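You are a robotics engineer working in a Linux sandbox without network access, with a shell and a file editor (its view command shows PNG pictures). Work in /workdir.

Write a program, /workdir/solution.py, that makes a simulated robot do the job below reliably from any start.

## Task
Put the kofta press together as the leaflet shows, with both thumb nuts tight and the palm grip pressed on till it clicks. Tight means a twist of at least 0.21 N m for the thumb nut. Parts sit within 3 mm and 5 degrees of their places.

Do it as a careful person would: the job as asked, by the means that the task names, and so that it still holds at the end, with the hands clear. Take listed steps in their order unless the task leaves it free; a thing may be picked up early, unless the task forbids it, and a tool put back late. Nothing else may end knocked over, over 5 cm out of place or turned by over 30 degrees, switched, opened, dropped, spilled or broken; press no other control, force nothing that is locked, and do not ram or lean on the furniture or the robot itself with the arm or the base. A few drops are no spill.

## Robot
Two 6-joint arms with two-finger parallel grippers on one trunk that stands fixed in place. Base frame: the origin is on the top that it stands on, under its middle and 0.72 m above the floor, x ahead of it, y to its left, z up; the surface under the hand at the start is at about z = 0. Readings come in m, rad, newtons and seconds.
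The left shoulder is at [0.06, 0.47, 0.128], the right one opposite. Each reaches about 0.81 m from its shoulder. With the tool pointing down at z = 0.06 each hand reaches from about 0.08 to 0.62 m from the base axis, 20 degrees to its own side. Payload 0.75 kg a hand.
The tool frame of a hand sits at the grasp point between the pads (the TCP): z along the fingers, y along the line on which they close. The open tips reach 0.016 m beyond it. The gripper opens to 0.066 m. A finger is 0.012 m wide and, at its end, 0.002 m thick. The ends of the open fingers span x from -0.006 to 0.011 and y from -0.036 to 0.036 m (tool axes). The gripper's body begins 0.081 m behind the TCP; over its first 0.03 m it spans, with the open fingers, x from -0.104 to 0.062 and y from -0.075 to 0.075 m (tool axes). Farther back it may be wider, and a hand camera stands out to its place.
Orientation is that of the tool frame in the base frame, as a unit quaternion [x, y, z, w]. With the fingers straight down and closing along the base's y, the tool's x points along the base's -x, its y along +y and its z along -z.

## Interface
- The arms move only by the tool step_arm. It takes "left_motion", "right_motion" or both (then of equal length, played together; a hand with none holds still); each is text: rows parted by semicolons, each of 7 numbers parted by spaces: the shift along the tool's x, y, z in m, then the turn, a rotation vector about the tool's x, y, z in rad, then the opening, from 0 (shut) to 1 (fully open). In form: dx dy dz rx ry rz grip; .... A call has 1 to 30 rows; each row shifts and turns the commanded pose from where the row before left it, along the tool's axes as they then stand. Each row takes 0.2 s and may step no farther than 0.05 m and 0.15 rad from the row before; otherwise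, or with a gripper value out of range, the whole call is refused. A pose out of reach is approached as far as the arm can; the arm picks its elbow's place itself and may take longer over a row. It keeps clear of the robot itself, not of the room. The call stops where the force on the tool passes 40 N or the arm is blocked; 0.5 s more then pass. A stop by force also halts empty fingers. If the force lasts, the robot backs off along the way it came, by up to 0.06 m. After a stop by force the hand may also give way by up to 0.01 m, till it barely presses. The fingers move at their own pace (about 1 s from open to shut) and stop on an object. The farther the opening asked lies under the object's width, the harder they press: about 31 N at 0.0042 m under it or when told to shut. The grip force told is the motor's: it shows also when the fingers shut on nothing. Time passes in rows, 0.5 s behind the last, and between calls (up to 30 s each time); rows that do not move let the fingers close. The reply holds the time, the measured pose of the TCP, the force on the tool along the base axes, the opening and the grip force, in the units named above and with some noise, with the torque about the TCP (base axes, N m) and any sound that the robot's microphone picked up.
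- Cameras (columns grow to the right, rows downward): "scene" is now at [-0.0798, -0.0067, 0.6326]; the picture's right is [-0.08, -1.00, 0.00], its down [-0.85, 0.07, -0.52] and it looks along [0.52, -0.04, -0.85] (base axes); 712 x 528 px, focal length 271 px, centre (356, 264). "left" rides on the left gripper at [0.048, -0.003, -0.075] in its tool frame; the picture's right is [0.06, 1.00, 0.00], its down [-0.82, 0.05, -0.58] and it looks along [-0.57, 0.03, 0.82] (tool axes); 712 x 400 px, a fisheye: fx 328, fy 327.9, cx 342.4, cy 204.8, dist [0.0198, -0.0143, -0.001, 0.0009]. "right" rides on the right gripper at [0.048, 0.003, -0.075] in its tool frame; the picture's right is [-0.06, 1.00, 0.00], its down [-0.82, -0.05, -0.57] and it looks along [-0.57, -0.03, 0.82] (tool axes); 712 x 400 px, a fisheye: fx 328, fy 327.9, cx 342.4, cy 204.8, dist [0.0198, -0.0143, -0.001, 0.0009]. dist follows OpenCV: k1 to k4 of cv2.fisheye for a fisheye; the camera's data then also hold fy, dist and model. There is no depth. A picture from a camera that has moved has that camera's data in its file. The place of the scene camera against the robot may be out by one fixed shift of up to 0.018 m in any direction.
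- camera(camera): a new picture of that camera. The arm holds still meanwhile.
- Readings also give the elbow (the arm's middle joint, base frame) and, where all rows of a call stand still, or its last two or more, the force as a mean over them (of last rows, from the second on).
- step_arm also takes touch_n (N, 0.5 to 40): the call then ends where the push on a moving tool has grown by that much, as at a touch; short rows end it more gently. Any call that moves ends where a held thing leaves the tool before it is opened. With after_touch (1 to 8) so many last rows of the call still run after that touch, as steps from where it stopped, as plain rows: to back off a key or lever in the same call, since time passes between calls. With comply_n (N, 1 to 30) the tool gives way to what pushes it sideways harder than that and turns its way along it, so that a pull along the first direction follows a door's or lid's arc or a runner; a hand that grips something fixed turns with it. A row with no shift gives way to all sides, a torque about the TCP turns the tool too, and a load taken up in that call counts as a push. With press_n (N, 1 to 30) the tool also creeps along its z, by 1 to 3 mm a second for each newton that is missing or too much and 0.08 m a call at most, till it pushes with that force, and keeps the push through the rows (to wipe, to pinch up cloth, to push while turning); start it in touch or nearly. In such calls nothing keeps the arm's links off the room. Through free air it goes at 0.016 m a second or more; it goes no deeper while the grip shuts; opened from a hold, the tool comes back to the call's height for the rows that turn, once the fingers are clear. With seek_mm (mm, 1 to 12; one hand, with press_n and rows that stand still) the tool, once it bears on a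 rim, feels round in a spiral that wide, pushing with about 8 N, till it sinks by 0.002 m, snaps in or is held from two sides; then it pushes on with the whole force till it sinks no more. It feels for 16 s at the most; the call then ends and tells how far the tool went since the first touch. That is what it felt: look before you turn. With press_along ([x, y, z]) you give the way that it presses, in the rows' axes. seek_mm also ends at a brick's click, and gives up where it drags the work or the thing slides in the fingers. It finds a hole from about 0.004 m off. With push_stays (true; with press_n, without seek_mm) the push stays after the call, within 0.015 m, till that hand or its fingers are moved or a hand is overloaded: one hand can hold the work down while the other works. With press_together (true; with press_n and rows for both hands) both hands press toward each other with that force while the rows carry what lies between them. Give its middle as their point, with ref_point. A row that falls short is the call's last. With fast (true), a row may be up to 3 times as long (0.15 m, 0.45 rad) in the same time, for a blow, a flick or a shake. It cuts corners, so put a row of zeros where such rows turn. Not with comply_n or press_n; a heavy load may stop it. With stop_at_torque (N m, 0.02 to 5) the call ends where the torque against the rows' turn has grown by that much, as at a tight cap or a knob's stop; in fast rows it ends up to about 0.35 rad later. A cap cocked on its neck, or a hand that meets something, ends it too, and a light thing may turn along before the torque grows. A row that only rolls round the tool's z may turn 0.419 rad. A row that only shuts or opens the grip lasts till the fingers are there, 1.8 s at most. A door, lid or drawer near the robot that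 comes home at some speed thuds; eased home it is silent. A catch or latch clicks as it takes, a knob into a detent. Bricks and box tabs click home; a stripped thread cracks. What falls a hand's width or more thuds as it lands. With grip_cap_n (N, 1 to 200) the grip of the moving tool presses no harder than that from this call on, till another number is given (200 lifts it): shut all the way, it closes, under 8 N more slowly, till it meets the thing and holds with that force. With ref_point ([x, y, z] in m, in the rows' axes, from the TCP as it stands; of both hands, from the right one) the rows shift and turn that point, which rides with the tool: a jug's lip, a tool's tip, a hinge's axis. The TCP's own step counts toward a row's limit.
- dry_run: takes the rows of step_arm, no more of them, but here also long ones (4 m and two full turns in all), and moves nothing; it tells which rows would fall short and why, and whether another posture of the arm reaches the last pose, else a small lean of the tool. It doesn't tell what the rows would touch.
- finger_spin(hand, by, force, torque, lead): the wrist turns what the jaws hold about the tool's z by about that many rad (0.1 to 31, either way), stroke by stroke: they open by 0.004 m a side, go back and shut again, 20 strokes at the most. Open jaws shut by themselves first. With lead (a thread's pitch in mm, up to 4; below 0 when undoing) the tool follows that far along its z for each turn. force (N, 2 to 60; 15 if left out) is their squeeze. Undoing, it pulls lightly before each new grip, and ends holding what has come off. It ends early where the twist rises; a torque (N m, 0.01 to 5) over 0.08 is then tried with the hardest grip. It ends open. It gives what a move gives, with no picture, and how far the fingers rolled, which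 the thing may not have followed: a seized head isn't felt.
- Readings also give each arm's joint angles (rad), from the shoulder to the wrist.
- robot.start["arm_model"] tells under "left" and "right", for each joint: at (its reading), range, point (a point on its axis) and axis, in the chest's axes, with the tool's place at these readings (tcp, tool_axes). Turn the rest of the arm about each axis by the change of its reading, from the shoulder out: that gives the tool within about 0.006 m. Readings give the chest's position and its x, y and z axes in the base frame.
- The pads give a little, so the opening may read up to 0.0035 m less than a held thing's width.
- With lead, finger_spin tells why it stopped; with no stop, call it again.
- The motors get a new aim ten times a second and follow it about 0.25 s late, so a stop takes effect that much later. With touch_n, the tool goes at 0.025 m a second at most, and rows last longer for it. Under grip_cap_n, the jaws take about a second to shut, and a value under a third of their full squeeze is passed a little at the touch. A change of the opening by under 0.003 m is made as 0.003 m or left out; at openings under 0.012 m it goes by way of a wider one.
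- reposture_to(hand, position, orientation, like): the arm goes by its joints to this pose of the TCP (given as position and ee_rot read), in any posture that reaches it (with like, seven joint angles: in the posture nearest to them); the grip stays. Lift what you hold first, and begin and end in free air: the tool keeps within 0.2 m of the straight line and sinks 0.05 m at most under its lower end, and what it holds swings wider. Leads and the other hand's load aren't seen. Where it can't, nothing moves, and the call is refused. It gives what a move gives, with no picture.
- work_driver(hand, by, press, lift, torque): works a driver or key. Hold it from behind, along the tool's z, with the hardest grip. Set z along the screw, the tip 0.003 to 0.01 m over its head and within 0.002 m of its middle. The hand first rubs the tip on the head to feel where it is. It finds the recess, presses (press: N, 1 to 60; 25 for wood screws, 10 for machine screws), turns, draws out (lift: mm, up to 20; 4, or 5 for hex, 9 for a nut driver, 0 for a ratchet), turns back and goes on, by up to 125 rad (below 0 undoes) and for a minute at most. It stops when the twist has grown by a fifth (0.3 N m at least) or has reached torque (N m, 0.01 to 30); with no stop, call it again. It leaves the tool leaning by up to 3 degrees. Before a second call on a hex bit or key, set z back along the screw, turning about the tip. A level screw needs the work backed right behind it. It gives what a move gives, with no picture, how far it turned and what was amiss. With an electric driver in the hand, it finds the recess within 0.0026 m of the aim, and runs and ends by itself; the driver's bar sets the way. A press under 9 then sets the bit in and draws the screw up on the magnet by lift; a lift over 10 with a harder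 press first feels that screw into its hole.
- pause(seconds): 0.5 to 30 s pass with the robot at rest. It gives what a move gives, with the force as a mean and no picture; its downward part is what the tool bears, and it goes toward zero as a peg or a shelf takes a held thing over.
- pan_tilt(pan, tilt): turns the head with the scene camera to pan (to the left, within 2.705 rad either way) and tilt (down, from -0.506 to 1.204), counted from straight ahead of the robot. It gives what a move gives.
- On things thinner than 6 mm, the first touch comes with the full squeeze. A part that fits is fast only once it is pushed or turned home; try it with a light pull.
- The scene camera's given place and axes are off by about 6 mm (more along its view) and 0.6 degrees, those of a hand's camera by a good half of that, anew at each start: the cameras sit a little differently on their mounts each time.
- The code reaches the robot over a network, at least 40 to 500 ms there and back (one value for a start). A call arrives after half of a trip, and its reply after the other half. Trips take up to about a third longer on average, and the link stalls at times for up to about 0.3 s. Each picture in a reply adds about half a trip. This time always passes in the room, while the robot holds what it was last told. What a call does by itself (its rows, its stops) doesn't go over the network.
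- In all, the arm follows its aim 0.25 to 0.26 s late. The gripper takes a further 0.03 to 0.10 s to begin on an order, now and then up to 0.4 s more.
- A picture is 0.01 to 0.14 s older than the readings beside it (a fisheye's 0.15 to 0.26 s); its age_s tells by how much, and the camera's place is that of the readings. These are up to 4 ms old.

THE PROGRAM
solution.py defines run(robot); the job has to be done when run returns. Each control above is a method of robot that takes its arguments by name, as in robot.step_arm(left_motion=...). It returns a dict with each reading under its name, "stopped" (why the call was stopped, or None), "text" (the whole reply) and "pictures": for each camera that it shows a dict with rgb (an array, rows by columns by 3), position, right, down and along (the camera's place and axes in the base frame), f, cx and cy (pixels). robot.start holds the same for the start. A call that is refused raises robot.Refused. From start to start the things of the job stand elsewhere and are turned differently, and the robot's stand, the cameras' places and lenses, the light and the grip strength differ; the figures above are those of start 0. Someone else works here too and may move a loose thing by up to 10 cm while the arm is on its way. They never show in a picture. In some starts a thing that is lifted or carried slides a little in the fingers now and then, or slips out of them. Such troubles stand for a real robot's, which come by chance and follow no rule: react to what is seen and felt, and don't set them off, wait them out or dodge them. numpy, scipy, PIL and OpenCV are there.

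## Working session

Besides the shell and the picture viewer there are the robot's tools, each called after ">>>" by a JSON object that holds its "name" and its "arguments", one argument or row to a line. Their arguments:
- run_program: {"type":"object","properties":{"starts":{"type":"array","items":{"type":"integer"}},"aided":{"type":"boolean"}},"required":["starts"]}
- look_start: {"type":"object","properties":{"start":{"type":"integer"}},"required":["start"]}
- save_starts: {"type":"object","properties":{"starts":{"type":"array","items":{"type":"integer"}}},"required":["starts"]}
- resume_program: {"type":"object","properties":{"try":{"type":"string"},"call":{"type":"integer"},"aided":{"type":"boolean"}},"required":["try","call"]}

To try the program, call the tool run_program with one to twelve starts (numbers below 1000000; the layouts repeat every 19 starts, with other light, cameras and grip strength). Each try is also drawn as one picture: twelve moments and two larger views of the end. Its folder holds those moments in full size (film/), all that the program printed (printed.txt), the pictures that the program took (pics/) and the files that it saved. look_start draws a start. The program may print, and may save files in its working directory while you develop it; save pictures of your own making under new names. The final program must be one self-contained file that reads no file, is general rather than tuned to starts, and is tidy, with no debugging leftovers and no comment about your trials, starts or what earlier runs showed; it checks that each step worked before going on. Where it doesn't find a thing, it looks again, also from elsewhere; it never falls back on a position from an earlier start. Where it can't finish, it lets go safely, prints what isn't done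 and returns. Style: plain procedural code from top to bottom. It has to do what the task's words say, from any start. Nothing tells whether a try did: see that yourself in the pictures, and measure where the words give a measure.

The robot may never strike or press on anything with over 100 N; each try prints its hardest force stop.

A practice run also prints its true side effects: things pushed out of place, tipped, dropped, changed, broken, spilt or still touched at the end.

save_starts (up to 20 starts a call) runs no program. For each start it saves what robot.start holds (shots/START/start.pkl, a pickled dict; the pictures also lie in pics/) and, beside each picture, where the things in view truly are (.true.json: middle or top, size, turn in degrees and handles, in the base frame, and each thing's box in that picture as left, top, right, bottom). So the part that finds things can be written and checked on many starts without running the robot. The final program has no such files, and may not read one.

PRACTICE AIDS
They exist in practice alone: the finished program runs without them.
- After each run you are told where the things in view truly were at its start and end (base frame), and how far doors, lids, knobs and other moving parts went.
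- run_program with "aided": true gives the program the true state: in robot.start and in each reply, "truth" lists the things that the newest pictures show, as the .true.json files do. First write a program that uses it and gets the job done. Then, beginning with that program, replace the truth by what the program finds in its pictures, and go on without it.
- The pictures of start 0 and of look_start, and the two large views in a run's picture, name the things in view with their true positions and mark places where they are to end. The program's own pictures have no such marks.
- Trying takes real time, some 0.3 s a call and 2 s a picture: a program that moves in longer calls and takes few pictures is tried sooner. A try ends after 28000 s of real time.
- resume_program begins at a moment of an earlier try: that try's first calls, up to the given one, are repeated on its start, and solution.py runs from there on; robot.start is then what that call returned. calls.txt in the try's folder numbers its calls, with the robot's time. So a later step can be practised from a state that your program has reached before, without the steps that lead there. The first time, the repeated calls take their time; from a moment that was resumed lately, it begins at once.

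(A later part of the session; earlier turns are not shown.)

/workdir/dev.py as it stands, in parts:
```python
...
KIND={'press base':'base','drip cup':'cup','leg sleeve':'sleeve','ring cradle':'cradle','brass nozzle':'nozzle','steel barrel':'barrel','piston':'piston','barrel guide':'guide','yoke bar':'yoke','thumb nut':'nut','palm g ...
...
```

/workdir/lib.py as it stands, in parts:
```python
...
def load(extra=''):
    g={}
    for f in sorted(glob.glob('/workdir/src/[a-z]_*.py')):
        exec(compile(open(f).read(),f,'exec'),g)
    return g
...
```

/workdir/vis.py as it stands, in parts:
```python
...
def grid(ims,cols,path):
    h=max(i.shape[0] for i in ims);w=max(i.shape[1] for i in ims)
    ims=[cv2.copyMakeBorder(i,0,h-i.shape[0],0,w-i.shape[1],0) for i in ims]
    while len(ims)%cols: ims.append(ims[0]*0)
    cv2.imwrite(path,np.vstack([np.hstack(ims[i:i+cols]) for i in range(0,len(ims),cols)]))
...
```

```bash
cd /workdir; cat src/h_plans.py src/i_skills.py src/j_drag.py src/k_job.py
```

```text
# ---------------------------------------------------------------- choosing grasps

GRASPS = {  # the width of each part where it is taken, and the heights on it where the pads may lie
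    "cup": (50, (14, 17)), "sleeve": (20, (42, 34)), "cradle": (63, (4, 7)), "nozzle": (59, (37, 40)),
    "barrel": (51, (68,)), "piston": (10, (93,)), "guide": (56, (12, 14)), "yoke": (36, (7, 8.5)),
    "nut": (30, (9.5, 12)), "grip": (38, (17, 20))}
PLACES = {  # in the leaflet's order: where along the rods' line, how high, and the heights where it meets an opening
    "cup": (0, 16, (22,)), "sleeve": (-62, 16, (193,)), "sleeve 2": (62, 16, (193,)), "cradle": (0, 66, (193,)),
    "nozzle": (0, 46, (74, 52)), "barrel": (0, 78, (90,)), "piston": (0, 78, (158,)), "guide": (0, 151, (210, 198, 158)),
    "yoke": (0, 168, (210, 198, 193)), "nut": (-62, 176, (193,)), "nut 2": (62, 176, (193,)), "grip": (0, 198, (210,))}
BARS = ("cradle", "yoke")
YAWS = np.arange(24) * 15 * DEG
TILTS = np.array([0, 10, 20, 30, 40, 50, 56, 62, -10, -20, -40, -50]) * DEG
HOVER, LIFT = 35 * MM, 45 * MM


def width_of(kind):
    return GRASPS[kind][0] * MM


def pad_of(kind):
    """From the middle of the pads to the TCP. A nut has to lie on the tool's axis."""
    return shift(0 if kind == "nut" else -3.5 * MM, 0, -10 * MM)


def wide_for(kind):
    return min(FULL_OPENING, width_of(kind) + 16 * MM)


def strain(q):
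    """How awkward a posture is."""
    return 1.5 * max(0, 1 - q[2]) + max(0, q[2] - 2.3) + 0.15 * abs(q[3]) + 0.06 * abs(q[5]) + max(0, 0.6 - q[4])


def cheapest(hand, options, opening, things):
    """Of options (cost, tool poses, result), the cost and result of the best that the arm can pass through freely."""
    ranked = []
    for cost, poses, result in options:
        qs = list(itertools.takewhile(lambda q: q is not None, (reachable(hand, T) for T in poses)))
        if len(qs) == len(poses) and np.ptp(qs, axis=0).max() < 1.5:
            ranked.append((cost + max(map(strain, qs)), qs, result))
    balls, best = hand_balls(opening), (np.inf, None)
    least = np.where(np.r_[balls[:, 2] > 0, [False] * 7], 0.3 * MM, 4 * MM)
    for cost, qs, result in sorted(ranked, key=lambda option: option[0]):
        if cost >= best[0]:
            break
        world = np.array([arm_balls(hand, q, balls) for q in qs])
        if (np.minimum(gaps(world, things), world[..., 2] - world[..., 3]) > least).all() and (
                fixed_gaps(world) > 0.01).all():
            free = gaps(world + [0, 0, 15 * MM, 0], things).min()
            best = min(best, (cost + max(0, 1 - free / (15 * MM)), result), key=lambda option: option[0])
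    return best


def fits_hand(kind, hold):
    """Whether the open hand goes round a part with the tool at hold in the part's frame."""
    return gaps(carried(hand_balls(wide_for(kind)), hold), [(np.eye(4), kind)]).min() > 0.5 * MM


def lowering(T, rise, drop=0.0):
    """The poses on the straight way down to drop above T, from rise above it."""
    return [moved(T, UP * up) for up in np.linspace(rise, drop, int((rise - drop) / 0.02) + 2)]


def rise_over(place, seated):
    """How far above its seat the tool begins to lower a part."""
    rise = place.entries[0] + 20 * MM
    return max(rise, ROD_TOP + 36 * MM - seated[2, 3]) if place.holder else rise


def goal_of(place):
    return pose_of(place.holder) @ place.pose if place.holder else place.pose


def places_on_base(name):
    """The place of a part in the press, in each way that it may be turned."""
    x, z, entries = PLACES[name]
    return [SimpleNamespace(holder="base", pose=shift(x * MM, 0, z * MM) @ turn("z", spin), cost=0.0,
                            entries=[(entry - z) * MM for entry in entries])
            for spin in ((0, np.pi) if name in BARS else YAWS)]


def plan_place(hand, name, hold, places):
    """The best way to set a part down with the tool at hold in its frame: (cost, (place, drop))."""
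    kind, options = W.things[name].kind, []
    for place in places:
        seated = goal_of(place) @ hold
        for drop in (0.0, 0.02, 0.035, 0.048) if kind == "sleeve" and place.holder else (0.0,):
            options.append((place.cost + 15 * drop, lowering(seated, rise_over(place, seated), drop), (place, drop)))
    return cheapest(hand, options, wide_for(kind), obstacles([name]))


def plan_pick(hand, name, holds):
    """The best of the holds to take a part with: (cost, hold)."""
    T, kind = pose_of(name), W.things[name].kind
    options = [(3 * max(0, abs((T @ hold)[2, 1]) - 0.05), [T @ hold @ shift(z=-HOVER), T @ hold @ shift(z=-HOVER / 2), T @ hold,
                                                           moved(T @ hold, UP * LIFT)], hold) for hold in holds]
    return cheapest(hand, options, wide_for(kind), obstacles([name]))


def plan_carry(name, places, hands=SIDE):
    """The best way for one hand to take a part to one of the places: (cost, hand, hold), or None."""
    kind, best = W.things[name].kind, None
    for hand, tilt, (rank, height) in itertools.product(hands, tilts_for(name, places), enumerate(GRASPS[kind][1])):
        start = 0.5 * abs(tilt) + 0.4 * rank
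        holds = [shift(z=height * MM) @ pointing(yaw, tilt) @ pad_of(kind) for yaw in YAWS]
        for alike in [holds[k::12] for k in range(12)] if kind in BARS else [holds]:
            if (best and start >= best[0]) or not fits_hand(kind, alike[0]):
                continue
            cost, hold = plan_pick(hand, name, alike)
            if hold is not None and not (best and start + cost >= best[0]):
                cost += start + plan_place(hand, name, hold, places)[0]
                if cost < (best[0] if best else np.inf):
                    best = cost, hand, hold
    return best


def tilts_for(name, places):
    """A nut is spun by the wrist, so it has to come to its rod under an upright tool."""
    return [0.0] if W.things[name].kind == "nut" and places[0].holder else TILTS


def distance_from(hand, points):
    return np.linalg.norm((np.asarray(points) - shoulder(hand))[..., :2], axis=-1)


def table_spots(name, hands, keep_off=()):
    """A few free spots on the table where one hand can stand a part and one take it again, each as a list of places."""
    kind, things, found = W.things[name].kind, obstacles([name]) + list(keep_off), []
    spots = np.array([(x, y, 0.02, width_of(kind) / 2) for x in np.arange(0.1, 0.56, 0.02) for y in np.arange(-0.44, 0.45, 0.02)])
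    free = np.minimum(gaps(spots, things), fixed_gaps(spots) - 0.03)
    cost = 20 * (0.07 - free).clip(0) + np.where(free < 0.02, np.inf, 0)
    for hand, weight in zip(hands, (2, 4)):
        way = distance_from(hand, spots[:, :3])
        cost += weight * (np.abs(way - 0.4) - 0.08).clip(0) + np.where(way > 0.72, np.inf, 0)
    while len(found) < 5 and cost.min() < np.inf:
        spot = spots[cost.argmin(), :2]
        poses = [shift(*spot) @ turn("z", yaw) for yaw in YAWS]
        balls = np.array([carried(part_balls(kind), T) for T in poses])
        clear = np.minimum(gaps(balls, things), fixed_gaps(balls)).min(1) > 12 * MM
        if clear.any():
            found.append([SimpleNamespace(holder=None, pose=T, cost=0.5 * cost.min(), entries=[0.0])
                          for T in itertools.compress(poses, clear)])
        cost[np.linalg.norm(spots[:, :2] - spot, axis=1) < (0.06 if clear.any() else 0.01)] = np.inf
    return found


def plan_relay(name, places, keep_off=()):
    """The best first leg for a part, to a spot on the table from where it gets to the places: (hand, hold, spot)."""
    thing, error, best = W.things[name], W.x[W.slot[name]], (np.inf, None)
    for first, second in sorted(itertools.product(SIDE, SIDE), key=lambda hands: distance_from(
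            hands[0], pose_of(name)[:3, 3]) + distance_from(hands[1], goal_of(places[0])[:3, 3])):
        for spot in table_spots(name, (first, second), keep_off):
            leg = plan_carry(name, spot, [first]) if best[0] > 2 else None
            if leg and leg[0] < best[0]:
                there = plan_place(first, name, leg[2], spot)[1][0].pose
                W.things[name] = SimpleNamespace(kind=thing.kind, anchor=moved(there, -error[:3], -error[3:]), holder=None)
                onward = plan_carry(name, places, [second])
                W.things[name] = thing
                cost = leg[0] + (onward[0] if onward else 5 + 10 * distance_from(second, there[:3, 3]))
                best = min(best, (cost, (first, leg[2], spot)), key=lambda option: option[0])
    if best[1] is None:
        raise Trouble(f"no hand can take the {name}")
    return best[1]


# ---------------------------------------------------------------- picking and setting down

HOLD_SPREAD = np.array([1 * MM, 0.4 * MM, 1 * MM, 0.7 * DEG, 0.8 * DEG, 1.5 * DEG])
SLID_SPREAD = np.array([3 * MM, 0.5 * MM, 4 * MM, 2 * DEG, 6 * DEG, 3 * DEG])


def fit_held(view):
    """Measures afresh how a part sits in the fingers, in which it may have slid."""
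    arm, (x, P), fits = W.arm[view.camera], (W.x, W.P), []
    for spread in (HOLD_SPREAD, SLID_SPREAD):
        W.x, W.P = x.copy(), P.copy()
        put(arm.held, arm.seat, spread, view.camera, arm.pads)
        fits.append((fit_thing(view, arm.held) or 0, W.x, W.P))
    if fits[1][0] > max(fits[0][0] + 0.1, 0.45):
        arm.seat = local_pose(arm.held, W.x)
    else:
        W.x, W.P = fits[0][1:]


def look(hand, *names):
    """Takes a picture with a hand and fits the base, the named things and what the hand holds. Returns those found."""
    view = picture(hand)
    found = [name for name in dict.fromkeys(["base", *names]) if (fit_thing(view, name) or 0) >= 0.45]
    if W.arm[hand].held:
        fit_held(view)
    return found


def close_in(hand, name, hold, width, opening):
    """Takes the tool to hold in a thing's frame, looking on the way, and shuts the fingers on the given width."""
    arm = W.arm[hand]
    park(other_hand(hand))
    arm.grip = FULL_OPENING

    def grasp(back=0.0):
        return pose_of(name) @ hold @ shift(z=-back)

    travel(hand, grasp(HOVER))
    loosen(name, spread_of(2, 0, 0, 1))
    if name not in look(hand, name):
        raise Trouble(f"the {name} is not where it was")
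    arm.grip = opening
    for back in (25 * MM, 18 * MM):
        steer(hand, grasp(back))
    look(hand, name)
    for back in (14, 12, 11, 10, 9.5):
        miss = steer(hand, grasp(back * MM))
        if abs(miss[:3] @ grasp()[:3, 1]) < 0.2 * (opening - width):
            break
    for back in (4 * MM, 0):
        steer(hand, grasp(back))
    set_grip(hand, 0)
    if abs(arm.opening - width) > 4 * MM:
        raise Trouble(f"the {name} is not between the fingers")


def pick(hand, name, hold):
    arm, kind = W.arm[hand], W.things[name].kind
    close_in(hand, name, hold, width_of(kind), wide_for(kind))
    arm.held, arm.pads = name, (hold @ inverse(pad_of(kind)))[2, 3]
    local = inverse(tool_pose(hand)) @ pose_of(name)
    arm.seat = moved(local, [0, -apply(local, UP * arm.pads)[1], 0])
    put(name, arm.seat, HOLD_SPREAD, hand, arm.pads)
    steer(hand, moved(tool_pose(hand), UP * LIFT), learn=0)
    look(hand)


def push(hand, above, most, until=lambda height: False):
    """Pushes straight down, the aim leading by up to most, till nothing gives any more. Returns the height reached."""
    lead, height, still = np.zeros(6), -miss_of(hand, above(0))[2], 0
    while still < 2 and not until(height):
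        goal = above(height - 6 * MM)
        steer(hand, moved(goal, lead[:3], lead[3:]), learn=0)
        miss = miss_of(hand, goal)
        before, height = height, height - 6 * MM - miss[2]
        still = still + 1 if lead[2] <= -most and before - height < 1 * MM else 0
        lead = (lead + miss * [0.4, 0.4, 0.6, 0.4, 0.4, 0]).clip([-8 * MM, -8 * MM, -most, -0.06, -0.06, 0],
                                                               [8 * MM, 8 * MM, 0, 0.06, 0.06, 0])
        log("push", height / MM, m6(miss), m6(lead), W.arm[hand].force)
    return height


def set_down(hand, places):
    arm = W.arm[hand]
    name = arm.held
    kind = W.things[name].kind
    way = plan_place(hand, name, inverse(local_pose(name, W.x)), places)[1]
    if way is None:
        raise Trouble(f"no way to set the {name} down")
    place, drop = way

    def above(height):
        return moved(goal_of(place) @ inverse(local_pose(name, W.x)), UP * height)

    top = rise_over(place, above(0))
    travel(hand, above(top))
    look(hand)
    entry = place.entries[0]
    for height in np.arange(top, entry + 12 * MM, -0.04)[1:]:
        steer(hand, above(height))
    steer(hand, above(entry + 12 * MM))
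    steer(hand, above(entry + 8 * MM))
    look(hand)
    for height in (6, 5, 4, 3.5, 3, 2.5, 2):
        miss = steer(hand, above(entry + height * MM))
        if np.hypot(*miss[:2]) < 0.7 * MM:
            break
    look(hand)
    height = entry
    if kind in ("piston", "grip") and place.holder:
        steer(hand, above(entry - 2 * MM), learn=0)
        push(hand, above, 25 * MM, lambda height: "click" in W.reply["text"])
    elif kind == "nut" and place.holder:
        for h in (0, 2, 4, 6):
            steer(hand, above(entry - h * MM), learn=0)
        look(hand)
        for _ in range(14):
            r = note(W.robot.finger_spin(hand=hand, by=12, force=15, torque=0.3, lead=1.25))
            log(r["stopped"], {k: v for k, v in r.items() if "left" not in k and "right" not in k and k not in ("text", "truth")}, m6(miss_of(hand, above(0))), arm.force, r[hand + "_torque"], r[hand + "_joint angles"], arm.opening)
            arm.aim = arm.read
            view = picture(hand)
            log([t for t in D.truth if t["name"] == "thumb nut"])
            if r["stopped"]:
                break
    else:
        while height > drop:
            near = any(-8 * MM < height - e < 12 * MM for e in place.entries)
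            height = max(drop, height - (4 * MM if near else 12 * MM))
            miss = steer(hand, above(height), learn=0 if near else 0.3)
            if miss[2] < -6 * MM:
                look(hand)
                down = -UP @ arm.aim[:3, :3]
                send(hand, [], rest=3, press_n=8, seek_mm=3, press_along=list(down))
                arm.aim = arm.read
                look(hand)
                miss = miss_of(hand, above(height))
                log("after seek", m6(miss))
                if miss[2] < -4 * MM:
                    raise Trouble(f"the {name} is stuck")
                height -= miss[2]
        steer(hand, above(drop - 1.5 * MM), learn=0)
    look(hand)
    relax(hand)
    set_grip(hand, wide_for(kind))
    put(name, place.pose, spread_of(1.5, 2, 1.5, 1), place.holder, arm.pads)
    arm.held = None
    T = tool_pose(hand)
    steer(hand, moved(T, UP * 0.03))
    look(hand, name)
    steer(hand, moved(T, UP * max(0.03, top - drop)), pace=0.02, learn=0)


# ---------------------------------------------------------------- bringing the base within reach

UPRIGHT_REACH = 0.51  # how far from a shoulder a tool can stand upright over a rod
TRAIL = 0.18  # pulled by a rod, the base follows like a trailer of this length
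PLATE_BALLS = np.array([(x, y, 10, 15) for x in range(-75, 76, 25) for y in range(-40, 41, 20)]) * MM


def farthest_rod(T):
    """How far the worst of the rods and the middle of a base at T is from its nearer shoulder."""
    points = apply(T, np.outer((-ROD_X, 0, ROD_X), (1, 0, 0)))
    return np.min([distance_from(hand, points) for hand in SIDE], 0).max()


def trailed(T, rod, way):
    """The poses that a base at T goes through when its rod at x = rod is moved by way."""
    poses, count = [T], int(np.linalg.norm(way) / 0.02) + 1
    for _ in range(count):
        ahead = apply(poses[-1], [rod, 0, 0]) + way / count
        line = (ahead - apply(poses[-1], [rod - np.sign(rod) * TRAIL, 0, 0])) * np.sign(rod)
        poses.append(shift(*ahead) @ turn("z", np.arctan2(line[1], line[0])) @ shift(-rod))
    return poses


def plan_tow_grasp(rod, poses, things):
    """The hand, and its hold on the base, that can lead a rod along the poses of the base: (hand, hold) or None."""
    options, balls = [], hand_balls(40 * MM)
    way = [apply(T, [rod, 0, 0]) - apply(poses[0], [rod, 0, 0]) for T in poses]
    for hand, yaw, tilt in itertools.product(SIDE, np.array([0, 20, -20, 40, -40]) * DEG, np.array([55, 65, 45]) * DEG):
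        pads = apply(poses[0], [rod, 0, 48 * MM])
        tool = shift(*pads) @ pointing(outward(hand, pads) + yaw, tilt) @ pad_of("base")
        tools = [tool @ shift(z=-HOVER)] + [moved(tool, step) for step in way] + [moved(tool, way[-1]) @ shift(z=-HOVER)]
        qs = [reachable(hand, T) for T in tools]
        if all(q is not None for q in qs):
            options.append((max(map(strain, qs)) + 0.5 * abs(yaw) + abs(tilt - 55 * DEG), hand, tool, qs))
    for _, hand, tool, qs in sorted(options, key=lambda option: option[0]):
        if room(hand, qs, balls, things).min() > 12 * MM and all(
                room(hand, [q], balls, [(T, "base")])[0] > 6 * MM for q, T in zip(qs, poses[:1] + poses + poses[-1:])):
            return hand, inverse(poses[0]) @ tool
    return None


def plan_tow():
    """The easiest pull that brings the base within reach: (rod, poses, hand, hold, the parts in the way)."""
    T, steps = pose_of("base"), np.arange(-0.3, 0.31, 0.02)
    names = [name for name in W.things if "base" not in unknowns_of(name)]
    pulls = [(rod, trailed(T, rod, np.array([x, y, 0]))) for rod in (-ROD_X, ROD_X) for x in steps for y in steps
             if 0.01 < np.hypot(x, y) < 0.3]
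    pulls = [(rod, poses) for rod, poses in pulls if farthest_rod(poses[-1]) < UPRIGHT_REACH - 0.012]
    options = []
    for rod, poses in pulls:
        swept = np.array([carried(PLATE_BALLS, pose) for pose in poses])
        cost, in_the_way = 0.1 * len(poses) + 20 * max(0, farthest_rod(poses[-1]) - UPRIGHT_REACH + 0.035), []
        for name in names:
            free = gaps(swept, [(pose_of(name), W.things[name].kind)]).min(1)
            if (free < np.minimum(free[0] - 1 * MM, 10 * MM + 1.5 * MM * np.arange(len(poses)))).any():
                in_the_way.append(name)
            cost += 1 if name in in_the_way else 15 * max(0, 0.04 - free[-1])
        if fixed_gaps(swept).min() > 0.06 and all(W.things[name].kind in GRASPS for name in in_the_way):
            options.append((cost, rod, poses, in_the_way))
    for _, rod, poses, in_the_way in sorted(options, key=lambda option: option[0]):
        grasp = plan_tow_grasp(rod, poses, obstacles(["base"] + in_the_way))
        if grasp:
            return rod, poses, *grasp, in_the_way
    raise Trouble("the base is out of reach and can't be pulled nearer")


def drag(hand, hold, rod, poses):
    """Pulls the base by a rod along the poses. The aim has to lead, for the arm gives way."""
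    arm = W.arm[hand]
    way = apply(poses[-1], [rod, 0, 0]) - apply(poses[0], [rod, 0, 0])
    close_in(hand, "base", hold, 8 * MM, 40 * MM)
    start, lead = tool_pose(hand), np.zeros(6)
    try:
        for _ in range(len(poses) * 3 + 12):
            done = (tool_pose(hand) - start)[:3, 3] @ unit(way)
            if done > np.linalg.norm(way) - 3 * MM:
                break
            goal = moved(start, unit(way) * min(done + 15 * MM, np.linalg.norm(way)))
            steer(hand, moved(goal, lead[:3], lead[3:]), learn=0)
            miss = miss_of(hand, goal)
            lead += 0.5 * (miss - np.r_[unit(way) * 3 * MM, 0, 0, 0])
            lead = lead.clip(*np.outer((-1, 1), (0.05, 0.05, 0.015, 0.15, 0.15, 0.15)))
            log("drag", round(done / MM), m6(miss), m6(lead), arm.force, arm.opening)
    finally:
        gone = (tool_pose(hand) - start)[:3, 3] * [1, 1, 0]
        put("base", trailed(pose_of("base"), rod, gone)[-1], spread_of(8, 0.2, 0.05, 5))
        relax(hand)
        set_grip(hand, 40 * MM)
    steer(hand, tool_pose(hand) @ shift(z=-HOVER), learn=0)
    look(hand)


def bring_base():
    """Sees to it that both rods can be reached from straight above, first clearing the base's way of parts."""
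    for _ in range(8):
        if farthest_rod(pose_of("base")) < UPRIGHT_REACH:
            return
        rod, poses, hand, hold, in_the_way = plan_tow()
        log("tow", rod, len(poses), hand, in_the_way, poses[-1][:2, 3] / MM, heading(poses[-1]) / DEG)
        if in_the_way:
            keep_off = [(T, "base") for T in poses + [poses[-1] @ shift(*(hold @ shift(z=-0.12))[:2, 3])]]
            name = in_the_way[0]
            ahead = [SimpleNamespace(holder=None, pose=poses[-1] @ shift(z=0.15) @ turn("z", yaw), cost=0.0, entries=[0.0])
                     for yaw in YAWS]
            hand, hold, spot = plan_relay(name, ahead, keep_off)
            pick(hand, name, hold)
            set_down(hand, spot)
        else:
            drag(hand, hold, rod, poses)


# ---------------------------------------------------------------- the job

def calibrate(hand):
    centre = pose_of("base")[:3, 3] + UP * 0.05
    for yaw, tilt in ((0, 10), (45, 10), (-45, 10), (0, 35)):
        for more, far in itertools.product((0, 10, 20), (0.34, 0.4)):
            T = looking_at(hand, centre, far, outward(hand, centre) + yaw * DEG, (tilt + more) * DEG)
            q = reachable(hand, T)
            if q is not None and room(hand, [q], hand_balls(FULL_OPENING), obstacles())[0] > 0.04:
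                travel(hand, T)
                view = picture(hand)
                fit_fingers(view)
                if fit_thing(view, "base", 0.55) >= 0.55:
                    fit_near_things(view)
                break
    park(hand)


def run(robot):
    begin(robot)
    survey()
    for hand in SIDE:
        calibrate(hand)
    bring_base()
    for name in PLACES:
        places = places_on_base(name)
        for _ in range(3):
            plan = plan_carry(name, places)
            if plan:
                break
            hand, hold, spot = plan_relay(name, places)
            pick(hand, name, hold)
            set_down(hand, spot)
        pick(plan[1], name, plan[2])
        set_down(plan[1], places)
    for hand in SIDE:
        park(hand)
```

```bash
cd /workdir; cat dev.py build.py lg.sh sh.py lib.py resume.py t8.py t9.py x1.py
```

```text
# ================================================================ dev harness (not part of the solution)
import pickle, time, traceback, os
KIND={'press base':'base','drip cup':'cup','leg sleeve':'sleeve','ring cradle':'cradle','brass nozzle':'nozzle','steel barrel':'barrel','piston':'piston','barrel guide':'guide','yoke bar':'yoke','thumb nut':'nut','palm grip':'grip','wooden rest':'rest','drying board':'board','leaflet':'leaflet'}
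D=SimpleNamespace(lines=[],n=0,calls=0,truth=None,depth=0,t0=time.time(),view=None,fits=[],shots=[],cpu=time.process_time())
np.set_printoptions(precision=1,suppress=True,linewidth=200)
def log(*a):
    flush_view()
    D.lines.append(f"{D.calls:4d} "+' '*D.depth+' '.join(str(x) for x in a))
def m6(v): return np.r_[np.asarray(v[:3])/MM,np.asarray(v[3:])/DEG]
def flush_view():
    if D.view is None: return
    v,D.view=D.view,None
    D.lines.append(f"{D.calls:4d} "+' '*D.depth+f"pic {D.n} {v.camera} "+' '.join(D.fits))
    im=v.image.clip(0,255).astype(np.uint8)[:,:,::-1].copy()
    for n in v.tried:
        if n not in W.things: continue
        T=pose_of(n); e=thing_edges(v,W.things[n].kind,T,solids([n]))
        if len(e[0])==0: continue
        px,nr,_=project_edges(v,inverse(eye_pose(v,W.x))@T,e); off,w=match_edges(v,px,nr,e[4],1.2)
        for p,o,ww in zip(px,off,w): cv2.circle(im,tuple(int(round(c*16)) for c in p),10,(255,255,0) if ww>0.5 and abs(o)<1.2 else (255,0,255),-1,cv2.LINE_AA,4)
    cv2.putText(im,str(D.n),(5,15),0,0.5,(0,255,255)); cv2.imwrite(f'o{D.n:03d}.jpg',im)
class Spy:
    def __init__(s,r): s.r=r; s.start=r.start; s.Refused=r.Refused; D.truth=r.start.get('truth')
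    def __getattr__(s,k):
        def f(**a):
            flush_view()
            r=getattr(s.r,k)(**a); D.calls+=1
            if k=='camera':
                D.n+=1; D.truth=r.get('truth')
                D.shots.append(dict(n=D.n,camera=a['camera'],pic={q:(cv2.imencode('.png',z)[1] if q=='rgb' else z) for q,z in r['pictures'][a['camera']].items()},truth=D.truth,state=state()))
            else:
                extra=[l for l in r['text'].split('\n') if not l.startswith(('clock','left_','right_','chest','head','left joints','right joints'))]
                if extra or r['stopped']: log('>>',k,r['stopped'],extra)
            return r
        return f
def state():
    import copy
    return copy.deepcopy({k:(v.astype(np.float64) if k=='P' else v) for k,v in vars(W).items() if k not in('robot','reply')})
def vs_truth(n):
    if not D.truth: return ''
    k=W.things[n].kind; T=pose_of(n)
    ts=[t for t in D.truth if KIND.get(t['name'])==k]
    if not ts: return ''
    c=apply(T,[0,0,HALF[k]*MM]); t=min(ts,key=lambda t:np.linalg.norm(c-t['centre']))
    return ' e%s t%.0f/%s'%(str(np.rint((c-t['centre'])/MM).astype(int)).replace('  ',' '),lean(T)/DEG,t['tilt'])
HALF=dict(base=96.5,cup=10,sleeve=25,cradle=4,nozzle=22,barrel=40,piston=66,guide=8.5,yoke=4,nut=7,grip=13.5,rest=8,board=22,leaflet=132)
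def wrap_fn(name,before=None,after=None):
    if name not in globals(): return
    f=globals()[name]
    def g(*a,**k):
        if before: log(before(*a,**k)); D.depth+=1
        try: r=f(*a,**k)
        except Trouble as e:
            if before: log('TROUBLE',e)
            raise
        finally:
            if before: D.depth-=1
        if after:
            t=after(r,*a,**k)
            if t: log(t)
        return r
    globals()[name]=g
def _pic(r,*a,**k): D.view=r; r.tried=[]; D.fits=[]
def _fit(r,v,n,*a,**k):
    if r is not None and D.view is v:
        v.tried.append(n); D.fits.append(f"{n}:{r:.2f}"+vs_truth(n)+(' L'+str(m6(W.x[W.slot[n]])) if W.things[n].holder else '')+';')
def ang(T): return f"tilt {np.degrees(np.arccos(-T[2,2])):.0f}"
wrap_fn('picture',after=_pic); wrap_fn('fit_thing',after=_fit)
wrap_fn('steer',after=lambda r,h,g,*a,**k:f"steer z={g[2,3]/MM:.1f} miss {m6(r)} trim {np.rint(W.arm[h].trim/MM).astype(int)} Fz {W.arm[h].force[2]}")
wrap_fn('set_grip',after=lambda r,h,o,**k:f"grip {o/MM:.0f} -> {W.arm[h].opening/MM:.1f} {W.arm[h].squeeze}N")
wrap_fn('travel',after=lambda r,h,g,**k:f"travel {h} {g[:3,3]/MM} {ang(g)} miss {m6(miss_of(h,g))[:3]}")
wrap_fn('pick',before=lambda h,n,hold,*a:f"PICK {n} {h} {ang(hold)} q={joints(h,pose_of(n)@hold)} cpu {time.process_time()-D.cpu:.0f} real {time.time()-D.t0:.0f}")
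for _n in ('set_down','survey','calibrate','drag','relay','tighten','press_grip','recover','bring_base','assemble','put_aside'):
    wrap_fn(_n,before=(lambda n:lambda *a,**k:n.upper()+' '+' '.join(x for x in a if isinstance(x,str)))(_n))
if 'survey' not in globals():
    def survey():
        for t in W.robot.start['truth']:
            k=KIND[t['name']]; n=k if k not in W.things else k+' 2'
            put(n,shift(t['centre'][0],t['centre'][1],t['foot_top_z'][0])@turn('z',t['yaw']*DEG),spread_of(3,0.2,0.05,1))
        for h in SIDE: park(h)
        picture('scene')
_run=run
def run(robot):
    try: _run(Spy(robot))
    except Exception: log(traceback.format_exc()); print(traceback.format_exc()[-90:])
    finally:
        log('END cpu',time.process_time()-D.cpu,'real',time.time()-D.t0)
        open('log.txt','w').write('\n'.join(D.lines)+'\n'); pickle.dump(D.shots,open('shots.pkl','wb'))
import glob,sys
src=''.join(open(f).read() for f in sorted(glob.glob('/workdir/src/[a-z]_*.py')))
if 'final' not in sys.argv: src+=open('/workdir/dev.py').read()
compile(src,'solution.py','exec')
open('/workdir/solution.py','w').write(src); print(len(src.split('\n')),'lines')
#!/bin/bash
# lg.sh run [from-pattern] [lines] [grep-v]
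f=$(ls -d /workdir/runs/$1*|head -1)/log.txt
sed -n "/${2:-.}/,\$p" $f | grep -Ev "${4:-XXXX}" | grep -Ev '^ *(File|~|\^|try:|raise)' | sed 's/  */ /g; s/\[ /[/g; s/ \]/]/g; s/ t0\/0//g' | cut -c1-${5:-200} | head -${3:-60}
"""sh.py run n1 n2 ... : sheet of overlay pictures (turned upright)"""
import sys,glob,cv2,vis
d=glob.glob(f'/workdir/runs/{sys.argv[1]}*')[0]
ns=[a for a in sys.argv[2:] if a.isdigit()]
ims=[cv2.imread(f'{d}/o{int(n):03d}.jpg') for n in ns]
if 'c' in sys.argv: ims=[i[:330,170:520] for i in ims]
vis.grid(ims,min(len(ims),4 if 'c' in sys.argv else 2),'/workdir/v/a.png')
"""dev: loads src/*.py into one namespace"""
import glob,pickle,cv2,numpy as np
def load(extra=''):
    g={}
    for f in sorted(glob.glob('/workdir/src/[a-z]_*.py')):
        exec(compile(open(f).read(),f,'exec'),g)
    return g
KIND={'press base':'base','drip cup':'cup','leg sleeve':'sleeve','ring cradle':'cradle','brass nozzle':'nozzle','steel barrel':'barrel','piston':'piston','barrel guide':'guide','yoke bar':'yoke','thumb nut':'nut','palm grip':'grip','wooden rest':'rest','drying board':'board','leaflet':'leaflet'}
def overlay(g,view,names,scale=1,im=None):
    W=g['W']
    if im is None:
        im=cv2.resize(view.image.clip(0,255).astype(np.uint8)[:,:,::-1].copy(),None,fx=scale,fy=scale,interpolation=cv2.INTER_CUBIC)
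    for n in names:
        T=g['pose_of'](n); e=g['thing_edges'](view,W.things[n].kind,T,g['solids']([n]))
        if len(e[0])==0: continue
        M=np.linalg.inv(g['eye_pose'](view,W.x))@T
        px,nr,_=g['project_edges'](view,M,e)
        off,w=g['match_edges'](view,px,nr,e[4],1.2)
        for p,o,ww in zip(px,off,w):
            c=(255,255,0) if ww>0.5 and abs(o)<1.2 else (255,0,255)
            cv2.circle(im,tuple(int(round(v*16)) for v in (p+0.5)*scale-0.5),12,c,-1,cv2.LINE_AA,4)
    return im
_cache={}
def shots(run):
    if run not in _cache: _cache[run]=pickle.load(open(glob.glob(f'/workdir/runs/{run}*/shots.pkl')[0],'rb'))
    return _cache[run]
def restore(g,run,n):
    import copy
    s=shots(run)[n-1]; vars(g['W']).update(copy.deepcopy(s['state']))
    pic={**s['pic'],'rgb':cv2.imdecode(s['pic']['rgb'],cv2.IMREAD_UNCHANGED)}
    return g['make_view'](s['camera'],pic),s
"""resume.py run pic file : builds solution.py that restores the state of that picture and runs file's body()"""
import sys,glob,pickle,base64,zlib,lib
src=''.join(open(f).read() for f in sorted(glob.glob('/workdir/src/[a-z]_*.py')))
s=lib.shots(sys.argv[1])[int(sys.argv[2])-1]['state']
s['P']=s['P'].astype('float64')
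blob=base64.b64encode(zlib.compress(pickle.dumps(s))).decode()
src+=f'''
import pickle,base64,zlib
def run(robot):
    vars(W).update(pickle.loads(zlib.decompress(base64.b64decode("{blob}")))); W.robot=robot; W.reply=robot.start
    body()
'''+open(sys.argv[3]).read()+open('/workdir/dev.py').read()
open('/workdir/solution.py','w').write(src)
line=[l for l in open(glob.glob(f'/workdir/runs/{sys.argv[1]}*/log.txt')[0]) if f' pic {sys.argv[2]} ' in l][0]
print('call',line.split()[0])
import lib,pickle,json,time,sys
from types import SimpleNamespace as NS
g=lib.load(); globals().update(g)
def setup(s):
  begin(NS(start=pickle.load(open(f'shots/{s}/start.pkl','rb'))))
  for t in json.load(open(f'shots/{s}/pics/000_scene.true.json'))['things']:
    k=lib.KIND[t['name']]; n=k if k not in W.things else k+' 2'
    put(n,shift(t['centre'][0],t['centre'][1],t['foot_top_z'][0])@turn('z',t['yaw']*DEG),spread_of(3,0.2,0.05,1))
exec(open('t8.py').read())
import vis
HALF=dict(base=96.5,cup=10,sleeve=25,cradle=4,nozzle=22,barrel=40,piston=66,guide=8.5,yoke=4,nut=7,grip=13.5,rest=8,board=22,leaflet=132)
ims=[]
for s in map(int,sys.argv[1:]):
    st=pickle.load(open(f'shots/{s}/start.pkl','rb')); begin(NS(start=st)); v=make_view('scene',st['pictures']['scene']); t0=time.time()
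    tr=json.load(open(f'shots/{s}/pics/000_scene.true.json'))['things']; out=[]
    for n in NAMES:
        gs=guesses_for(v,n,True); sh=find(v,n); k=n.split()[0]
        if not sh: out.append(f'{n}:MISS({gs[0][0] if gs else 0:.2f})'); continue
        T=pose_of(n); c=apply(T,[0,0,HALF[k]*MM]); ts=[t for t in tr if lib.KIND[t['name']]==k]
        if not ts: out.append(n+':FALSE'); continue
        t=min(ts,key=lambda t:np.linalg.norm(c-t['centre'])); e=(c-t['centre'])/MM
        if k=='base': e0=e
        dy=(heading(T)/DEG-t['yaw']+90)%180-90 if k in('base','board','rest','cradle','yoke') else 0
        bad=np.linalg.norm(e-e0)>12 or abs(lean(T)/DEG-t['tilt'])>10 or abs(dy)>5
        if k=='leaflet': bad=abs(wrap(heading(T)-t['yaw']*DEG-np.pi/2))>0.1 or np.linalg.norm((pose_of(n)[:3,3]+0.096*np.r_[np.cos(heading(T)),np.sin(heading(T)),0]-t['centre'])[:2]/MM-e0[:2])>20
        if bad or gs[0][0]<0.45: out.append(f"{n}:{'BAD' if bad else ''}{gs[0][0]:.2f}/{sh:.2f}"+(f"{np.rint(e-e0)}t{lean(T)/DEG:.0f}y{dy:.0f}" if bad else ''))
    print(s,f'{time.time()-t0:.0f}s',' '.join(out),flush=True)
    cv2.imwrite(f'v/s{s}.png',lib.overlay(g,v,list(W.things)))
def body():
    h='right'; arm=W.arm[h]; s=-SIDE[h]; name='nut'
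    def q6(): return s*joints(h,arm.read)[5]
    def tr():
        picture(h); return [(t['foot_top_z'][0],t['yaw'],t['centre'][:2]) for t in D.truth if t['name']=='thumb nut' and t['centre'][2]>0.1]
    def st(): return f"q6 {q6():.3f} aim {s*joints(h,arm.aim)[5]:.3f} tq {W.reply[h+'_torque']} F {arm.force} open {arm.opening} sq {arm.squeeze} t {W.reply['clock']}"
    def at(z): 
        T=tool_pose(h); return shift(*apply(pose_of('base'),[-ROD_X,0,z]))@pointing(heading(T)+np.pi)
    send(h,[],rest=1); log(st(),tr())
    put(name,shift(-ROD_X,0,0.184),spread_of(0.3,1.5,0.3,1),'base'); arm.held=None
    for k in range(14):
        stopped=roll(h,2.7-q6(),grip_cap_n=12,stop_at_torque=0.12)
        log('stroke',k,stopped,st(),m6(miss_of(h,at(0.196))),tr())
        if stopped and local_pose(name,W.x)[2,3]<0.179: break
        set_grip(h,0.040); roll(h,-2.7-q6())
        loosen(name,spread_of(0,1,0,0)); look(h,name)
        z=local_pose(name,W.x)[2,3]
        for _ in range(3):
            m=steer(h,at(z+0.0195))
            if np.abs(m[:3]).max()<0.001: break
        set_grip(h,0,grip_cap_n=12); log(st())
    send(h,[],rest=2); log('rest',st())
    set_grip(h,0.040); roll(h,-1-q6()); log('open',st()); set_grip(h,0,grip_cap_n=200); log(st(),tr())
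    for k in range(16):
        r=roll(h,0.05 if k<10 else 0.15,rest=2); log(r,st(),tr() if k%3==2 else '')
    set_grip(h,0.040); log(st(),tr())
```

View /workdir/start0/pics/000_scene.png

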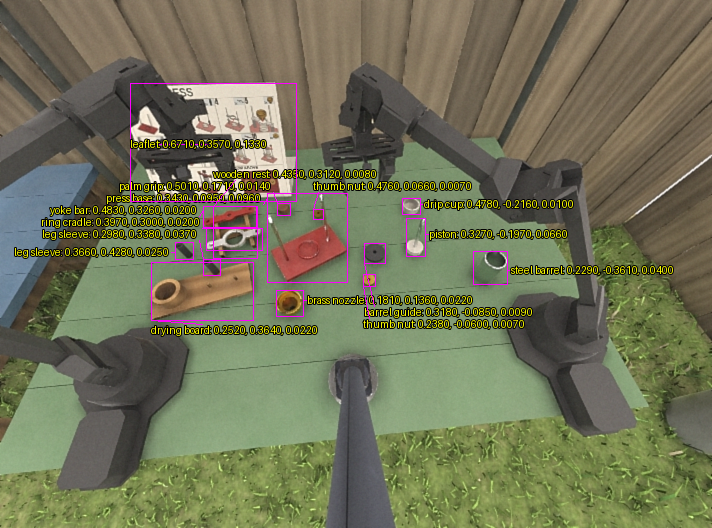

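```bash
cd /workdir; ls shots runs; cat shots/0/pics/000_scene.true.json | head -c 2500; cat vis.py
```

```text
runs:
002_start0
003_start0
004_start0
005_start0
005_start1
006_start0
007_start0
008_start0
009_start0
010_start16
011_start0
012_start0
013_start15
013_start16
013_start4
014_start15
015_start15

shots:
0
1
10
11
12
13
14
15
16
17
18
2
3
4
5
6
7
8
9
{"time_s": 0.0, "things": [{"name": "press base", "centre": [0.343, 0.095, 0.096], "size": [0.18, 0.11, 0.193], "yaw": 116.0, "tilt": 0, "foot_top_z": [0.0, 0.193], "box": [267, 193, 347, 282]}, {"name": "drip cup", "centre": [0.478, -0.216, 0.01], "size": [0.05, 0.05, 0.02], "yaw": -94.0, "tilt": 0, "foot_top_z": [0.0, 0.02], "box": [402, 198, 420, 214]}, {"name": "leg sleeve", "centre": [0.366, 0.428, 0.025], "size": [0.02, 0.02, 0.05], "yaw": 159.0, "tilt": 0, "foot_top_z": [0.0, 0.05], "box": [175, 242, 193, 259]}, {"name": "leg sleeve", "centre": [0.298, 0.338, 0.037], "size": [0.02, 0.02, 0.05], "yaw": -17.0, "tilt": 0, "foot_top_z": [0.012, 0.062], "box": [203, 259, 220, 275]}, {"name": "ring cradle", "centre": [0.397, 0.3, 0.02], "size": [0.15, 0.063, 0.008], "yaw": -73.0, "tilt": 0, "foot_top_z": [0.016, 0.024], "box": [206, 228, 262, 250]}, {"name": "brass nozzle", "centre": [0.181, 0.136, 0.022], "size": [0.059, 0.059, 0.044], "yaw": -52.0, "tilt": 0, "foot_top_z": [0.0, 0.044], "box": [276, 290, 303, 316]}, {"name": "steel barrel", "centre": [0.229, -0.361, 0.04], "size": [0.051, 0.051, 0.08], "yaw": -124.0, "tilt": 0, "foot_top_z": [0.0, 0.08], "box": [473, 251, 507, 284]}, {"name": "piston", "centre": [0.327, -0.197, 0.066], "size": [0.045, 0.045, 0.132], "yaw": -39.0, "tilt": 0, "foot_top_z": [0.0, 0.132], "box": [406, 218, 425, 256]}, {"name": "barrel guide", "centre": [0.318, -0.085, 0.009], "size":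 [0.056, 0.056, 0.017], "yaw": 175.0, "tilt": 0, "foot_top_z": [0.0, 0.017], "box": [364, 243, 385, 263]}, {"name": "yoke bar", "centre": [0.483, 0.326, 0.02], "size": [0.15, 0.036, 0.008], "yaw": -73.0, "tilt": 0, "foot_top_z": [0.016, 0.024], "box": [203, 206, 256, 227]}, {"name": "thumb nut", "centre": [0.476, 0.066, 0.007], "size": [0.03, 0.03, 0.014], "yaw": -165.0, "tilt": 0, "foot_top_z": [0.0, 0.014], "box": [313, 209, 323, 219]}, {"name": "thumb nut", "centre": [0.238, -0.06, 0.007], "size": [0.03, 0.03, 0.014], "yaw": -123.0, "tilt": 0, "foot_top_z": [0.0, 0.014], "box": [363, 274, 375, 286]}, {"name": "palm grip", "centre": [0.501, 0.171, 0.014], "size": [0.038, 0.038, 0.027], "yaw": 151.0, "tilt": 0, "foot_top_z": [0.0, 0.027], "box": [277, 203, 290, 215]}, {"name": "wooden rest", "centre": [0.435, 0.312, 0.008], "size": [0.096, 0.156, 0.016], "yaw": -73.0, "tilt": 0, "foot_top_z": [0.0, 0.016], "box": [213, 206, 257, 258]}, {"name": "drying board", "centre": [0.252, 0.364, 0.022], "size": [0.24, 0.09, 0.044], "yaw": -77.0, "tilt": 0import cv2,numpy as np,pickle
def grid(ims,cols,path):
    h=max(i.shape[0] for i in ims);w=max(i.shape[1] for i in ims)
    ims=[cv2.copyMakeBorder(i,0,h-i.shape[0],0,w-i.shape[1],0) for i in ims]
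    while len(ims)%cols: ims.append(ims[0]*0)
    cv2.imwrite(path,np.vstack([np.hstack(ims[i:i+cols]) for i in range(0,len(ims),cols)]))
def project(c,P):
    P=np.atleast_2d(P)-c['position']
    X,Y,Z=P@c['right'],P@c['down'],P@c['along']
    if 'dist' not in c: return np.stack([c['f']*X/Z+c['cx'],c['f']*Y/Z+c['cy']],-1)
    r=np.hypot(X,Y)+1e-12;t=np.arctan2(r,Z);k=c['dist'];t2=t*t
    d=t*(1+t2*(k[0]+t2*(k[1]+t2*(k[2]+t2*k[3]))))/r
    return np.stack([c['f']*X*d+c['cx'],c['fy']*Y*d+c['cy']],-1)
def crop(im,c,r,s):
    M=np.array([[s,0,s*(r-c[0])],[0,s,s*(r-c[1])]],float)
    return cv2.warpAffine(im,M,(int(2*r*s),int(2*r*s)),flags=cv2.INTER_CUBIC)
```

```bash
cd /workdir; python - <<'E'
import json,numpy as np,lib,collections
d=collections.defaultdict(list)
for s in range(19):
    for t in json.load(open(f'shots/{s}/pics/000_scene.true.json'))['things']:
        d[lib.KIND[t['name']]].append(t['centre'][:2]+[t['tilt']])
        if t['name']=='leaflet': print(s,t['centre'],t['size'],t['yaw'],t['tilt'],t['foot_top_z'])
for k,v in d.items():
    v=np.array(v); print(k,len(v),v.min(0),v.max(0))
import pickle
for s in range(19):
    st=pickle.load(open(f'shots/{s}/start.pkl','rb')); print(s,st['head pan, tilt'],np.round(st['pictures']['scene']['position'],3),st['pictures']['scene']['f'],end=' | ')
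E
python - <<'E'
import cv2,sys
sys.path.insert(0,'/workdir')
import vis
ims=[cv2.resize(cv2.imread(f'/workdir/shots/{s}/pics/000_scene.png'),None,fx=0.55,fy=0.55,interpolation=cv2.INTER_AREA) for s in (1,2,3,5,6,8,9,12,14)]
vis.grid(ims,3,'/workdir/v/a.png')
E
```

```text
0 [0.671, 0.357, 0.133] [0.42, 0.193, 0.265] -93.0 0 [0.0, 0.265]
1 [0.624, 0.28, 0.133] [0.42, 0.193, 0.265] -89.0 0 [0.0, 0.265]
2 [0.616, 0.245, 0.133] [0.42, 0.193, 0.265] -88.0 0 [0.0, 0.265]
3 [0.708, 0.199, 0.133] [0.42, 0.193, 0.265] -84.0 0 [0.0, 0.265]
4 [0.687, 0.324, 0.133] [0.42, 0.193, 0.265] -89.0 0 [0.0, 0.265]
6 [0.727, 0.355, 0.133] [0.42, 0.193, 0.265] -91.0 0 [0.0, 0.265]
7 [0.682, 0.299, 0.133] [0.42, 0.193, 0.265] -88.0 0 [0.0, 0.265]
8 [0.576, 0.257, 0.133] [0.42, 0.193, 0.265] -89.0 0 [0.0, 0.265]
9 [0.714, 0.234, 0.133] [0.42, 0.193, 0.265] -94.0 0 [0.0, 0.265]
10 [0.726, 0.194, 0.133] [0.42, 0.193, 0.265] -91.0 0 [0.0, 0.265]
11 [0.57, 0.284, 0.133] [0.42, 0.193, 0.265] -87.0 0 [0.0, 0.265]
12 [0.698, 0.485, 0.133] [0.42, 0.193, 0.265] -94.0 0 [0.0, 0.265]
13 [0.713, 0.181, 0.133] [0.42, 0.193, 0.265] -89.0 0 [0.0, 0.265]
14 [0.616, 0.218, 0.133] [0.42, 0.193, 0.265] -94.0 0 [0.0, 0.265]
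15 [0.615, 0.334, 0.133] [0.42, 0.193, 0.265] -84.0 0 [0.0, 0.265]
16 [0.561, 0.313, 0.133] [0.42, 0.193, 0.265] -89.0 0 [0.0, 0.265]
17 [0.701, 0.22, 0.133] [0.42, 0.193, 0.265] -88.0 0 [0.0, 0.265]
18 [0.648, 0.275, 0.133] [0.42, 0.193, 0.265] -94.0 0 [0.0, 0.265]
base 19 [ 0.149 -0.152  0.   ] [0.578 0.121 0.   ]
cup 19 [ 0.214 -0.512  0.   ] [0.671 0.094 0.   ]
sleeve 38 [ 0.055 -0.101  0.   ] [ 0.597  0.473 90.   ]
cradle 19 [0.256 0.156 0.   ] [0.463 0.394 0.   ]
nozzle 19 [0.038 0.045 0.   ] [ 0.424  0.52  57.   ]
barrel 19 [ 0.123 -0.461  0.   ] [0.58  0.156 0.   ]
piston 19 [ 0.023 -0.392  0.   ] [0.618 0.084 0.   ]
guide 19 [ 0.053 -0.574  0.   ] [ 0.526 -0.085  0.   ]
yoke 19 [0.341 0.145 0.   ] [0.551 0.401 0.   ]
nut 38 [ 0.087 -0.431  0.   ] [0.615 0.088 0.   ]
grip 19 [ 0.028 -0.42   0.   ] [0.648 0.171 0.   ]
rest 19 [0.294 0.151 0.   ] [0.502 0.397 0.   ]
board 19 [0.093 0.17  0.   ] [0.336 0.39  0.   ]
leaflet 18 [0.561 0.181 0.   ] [0.727 0.485 0.   ]
0 [-0.084, 1.025] [-0.08  -0.007  0.633] 271.4 | 1 [0.028, 1.044] [-0.081  0.002  0.631] 275.0 | 2 [-0.152, 1.063] [-0.084 -0.012  0.63 ] 279.2 | 3 [-0.084, 1.018] [-0.079 -0.007  0.633] 319.4 | 4 [-0.127, 0.906] [-0.071 -0.011  0.643] 289.6 | 5 [0.155, 0.859] [-0.068  0.014  0.647] 365.2 | 6 [0.297, 0.784] [-0.066  0.029  0.654] 278.7 | 7 [0.061, 1.019] [-0.079  0.005  0.633] 362.5 | 8 [-0.098, 1.087] [-0.085 -0.007  0.628] 343.6 | 9 [-0.017, 0.927] [-0.072 -0.002  0.641] 310.5 | 10 [-0.33, 1.068] [-0.087 -0.025  0.629] 270.5 | 11 [-0.12, 1.072] [-0.084 -0.009  0.629] 328.9 | 12 [0.246, 0.988] [-0.079  0.02   0.636] 340.4 | 13 [-0.227, 0.972] [-0.077 -0.019  0.637] 285.5 | 14 [-0.059, 1.098] [-0.086 -0.004  0.627] 324.8 | 15 [-0.208, 0.979] [-0.078 -0.017  0.636] 320.9 | 16 [0.014, 1.079] [-0.084  0.001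  0.628] 346.6 | 17 [-0.094, 0.972] [-0.076 -0.008  0.637] 300.4 | 18 [-0.075, 0.941] [-0.073 -0.007  0.64 ] 319.6 | 
```

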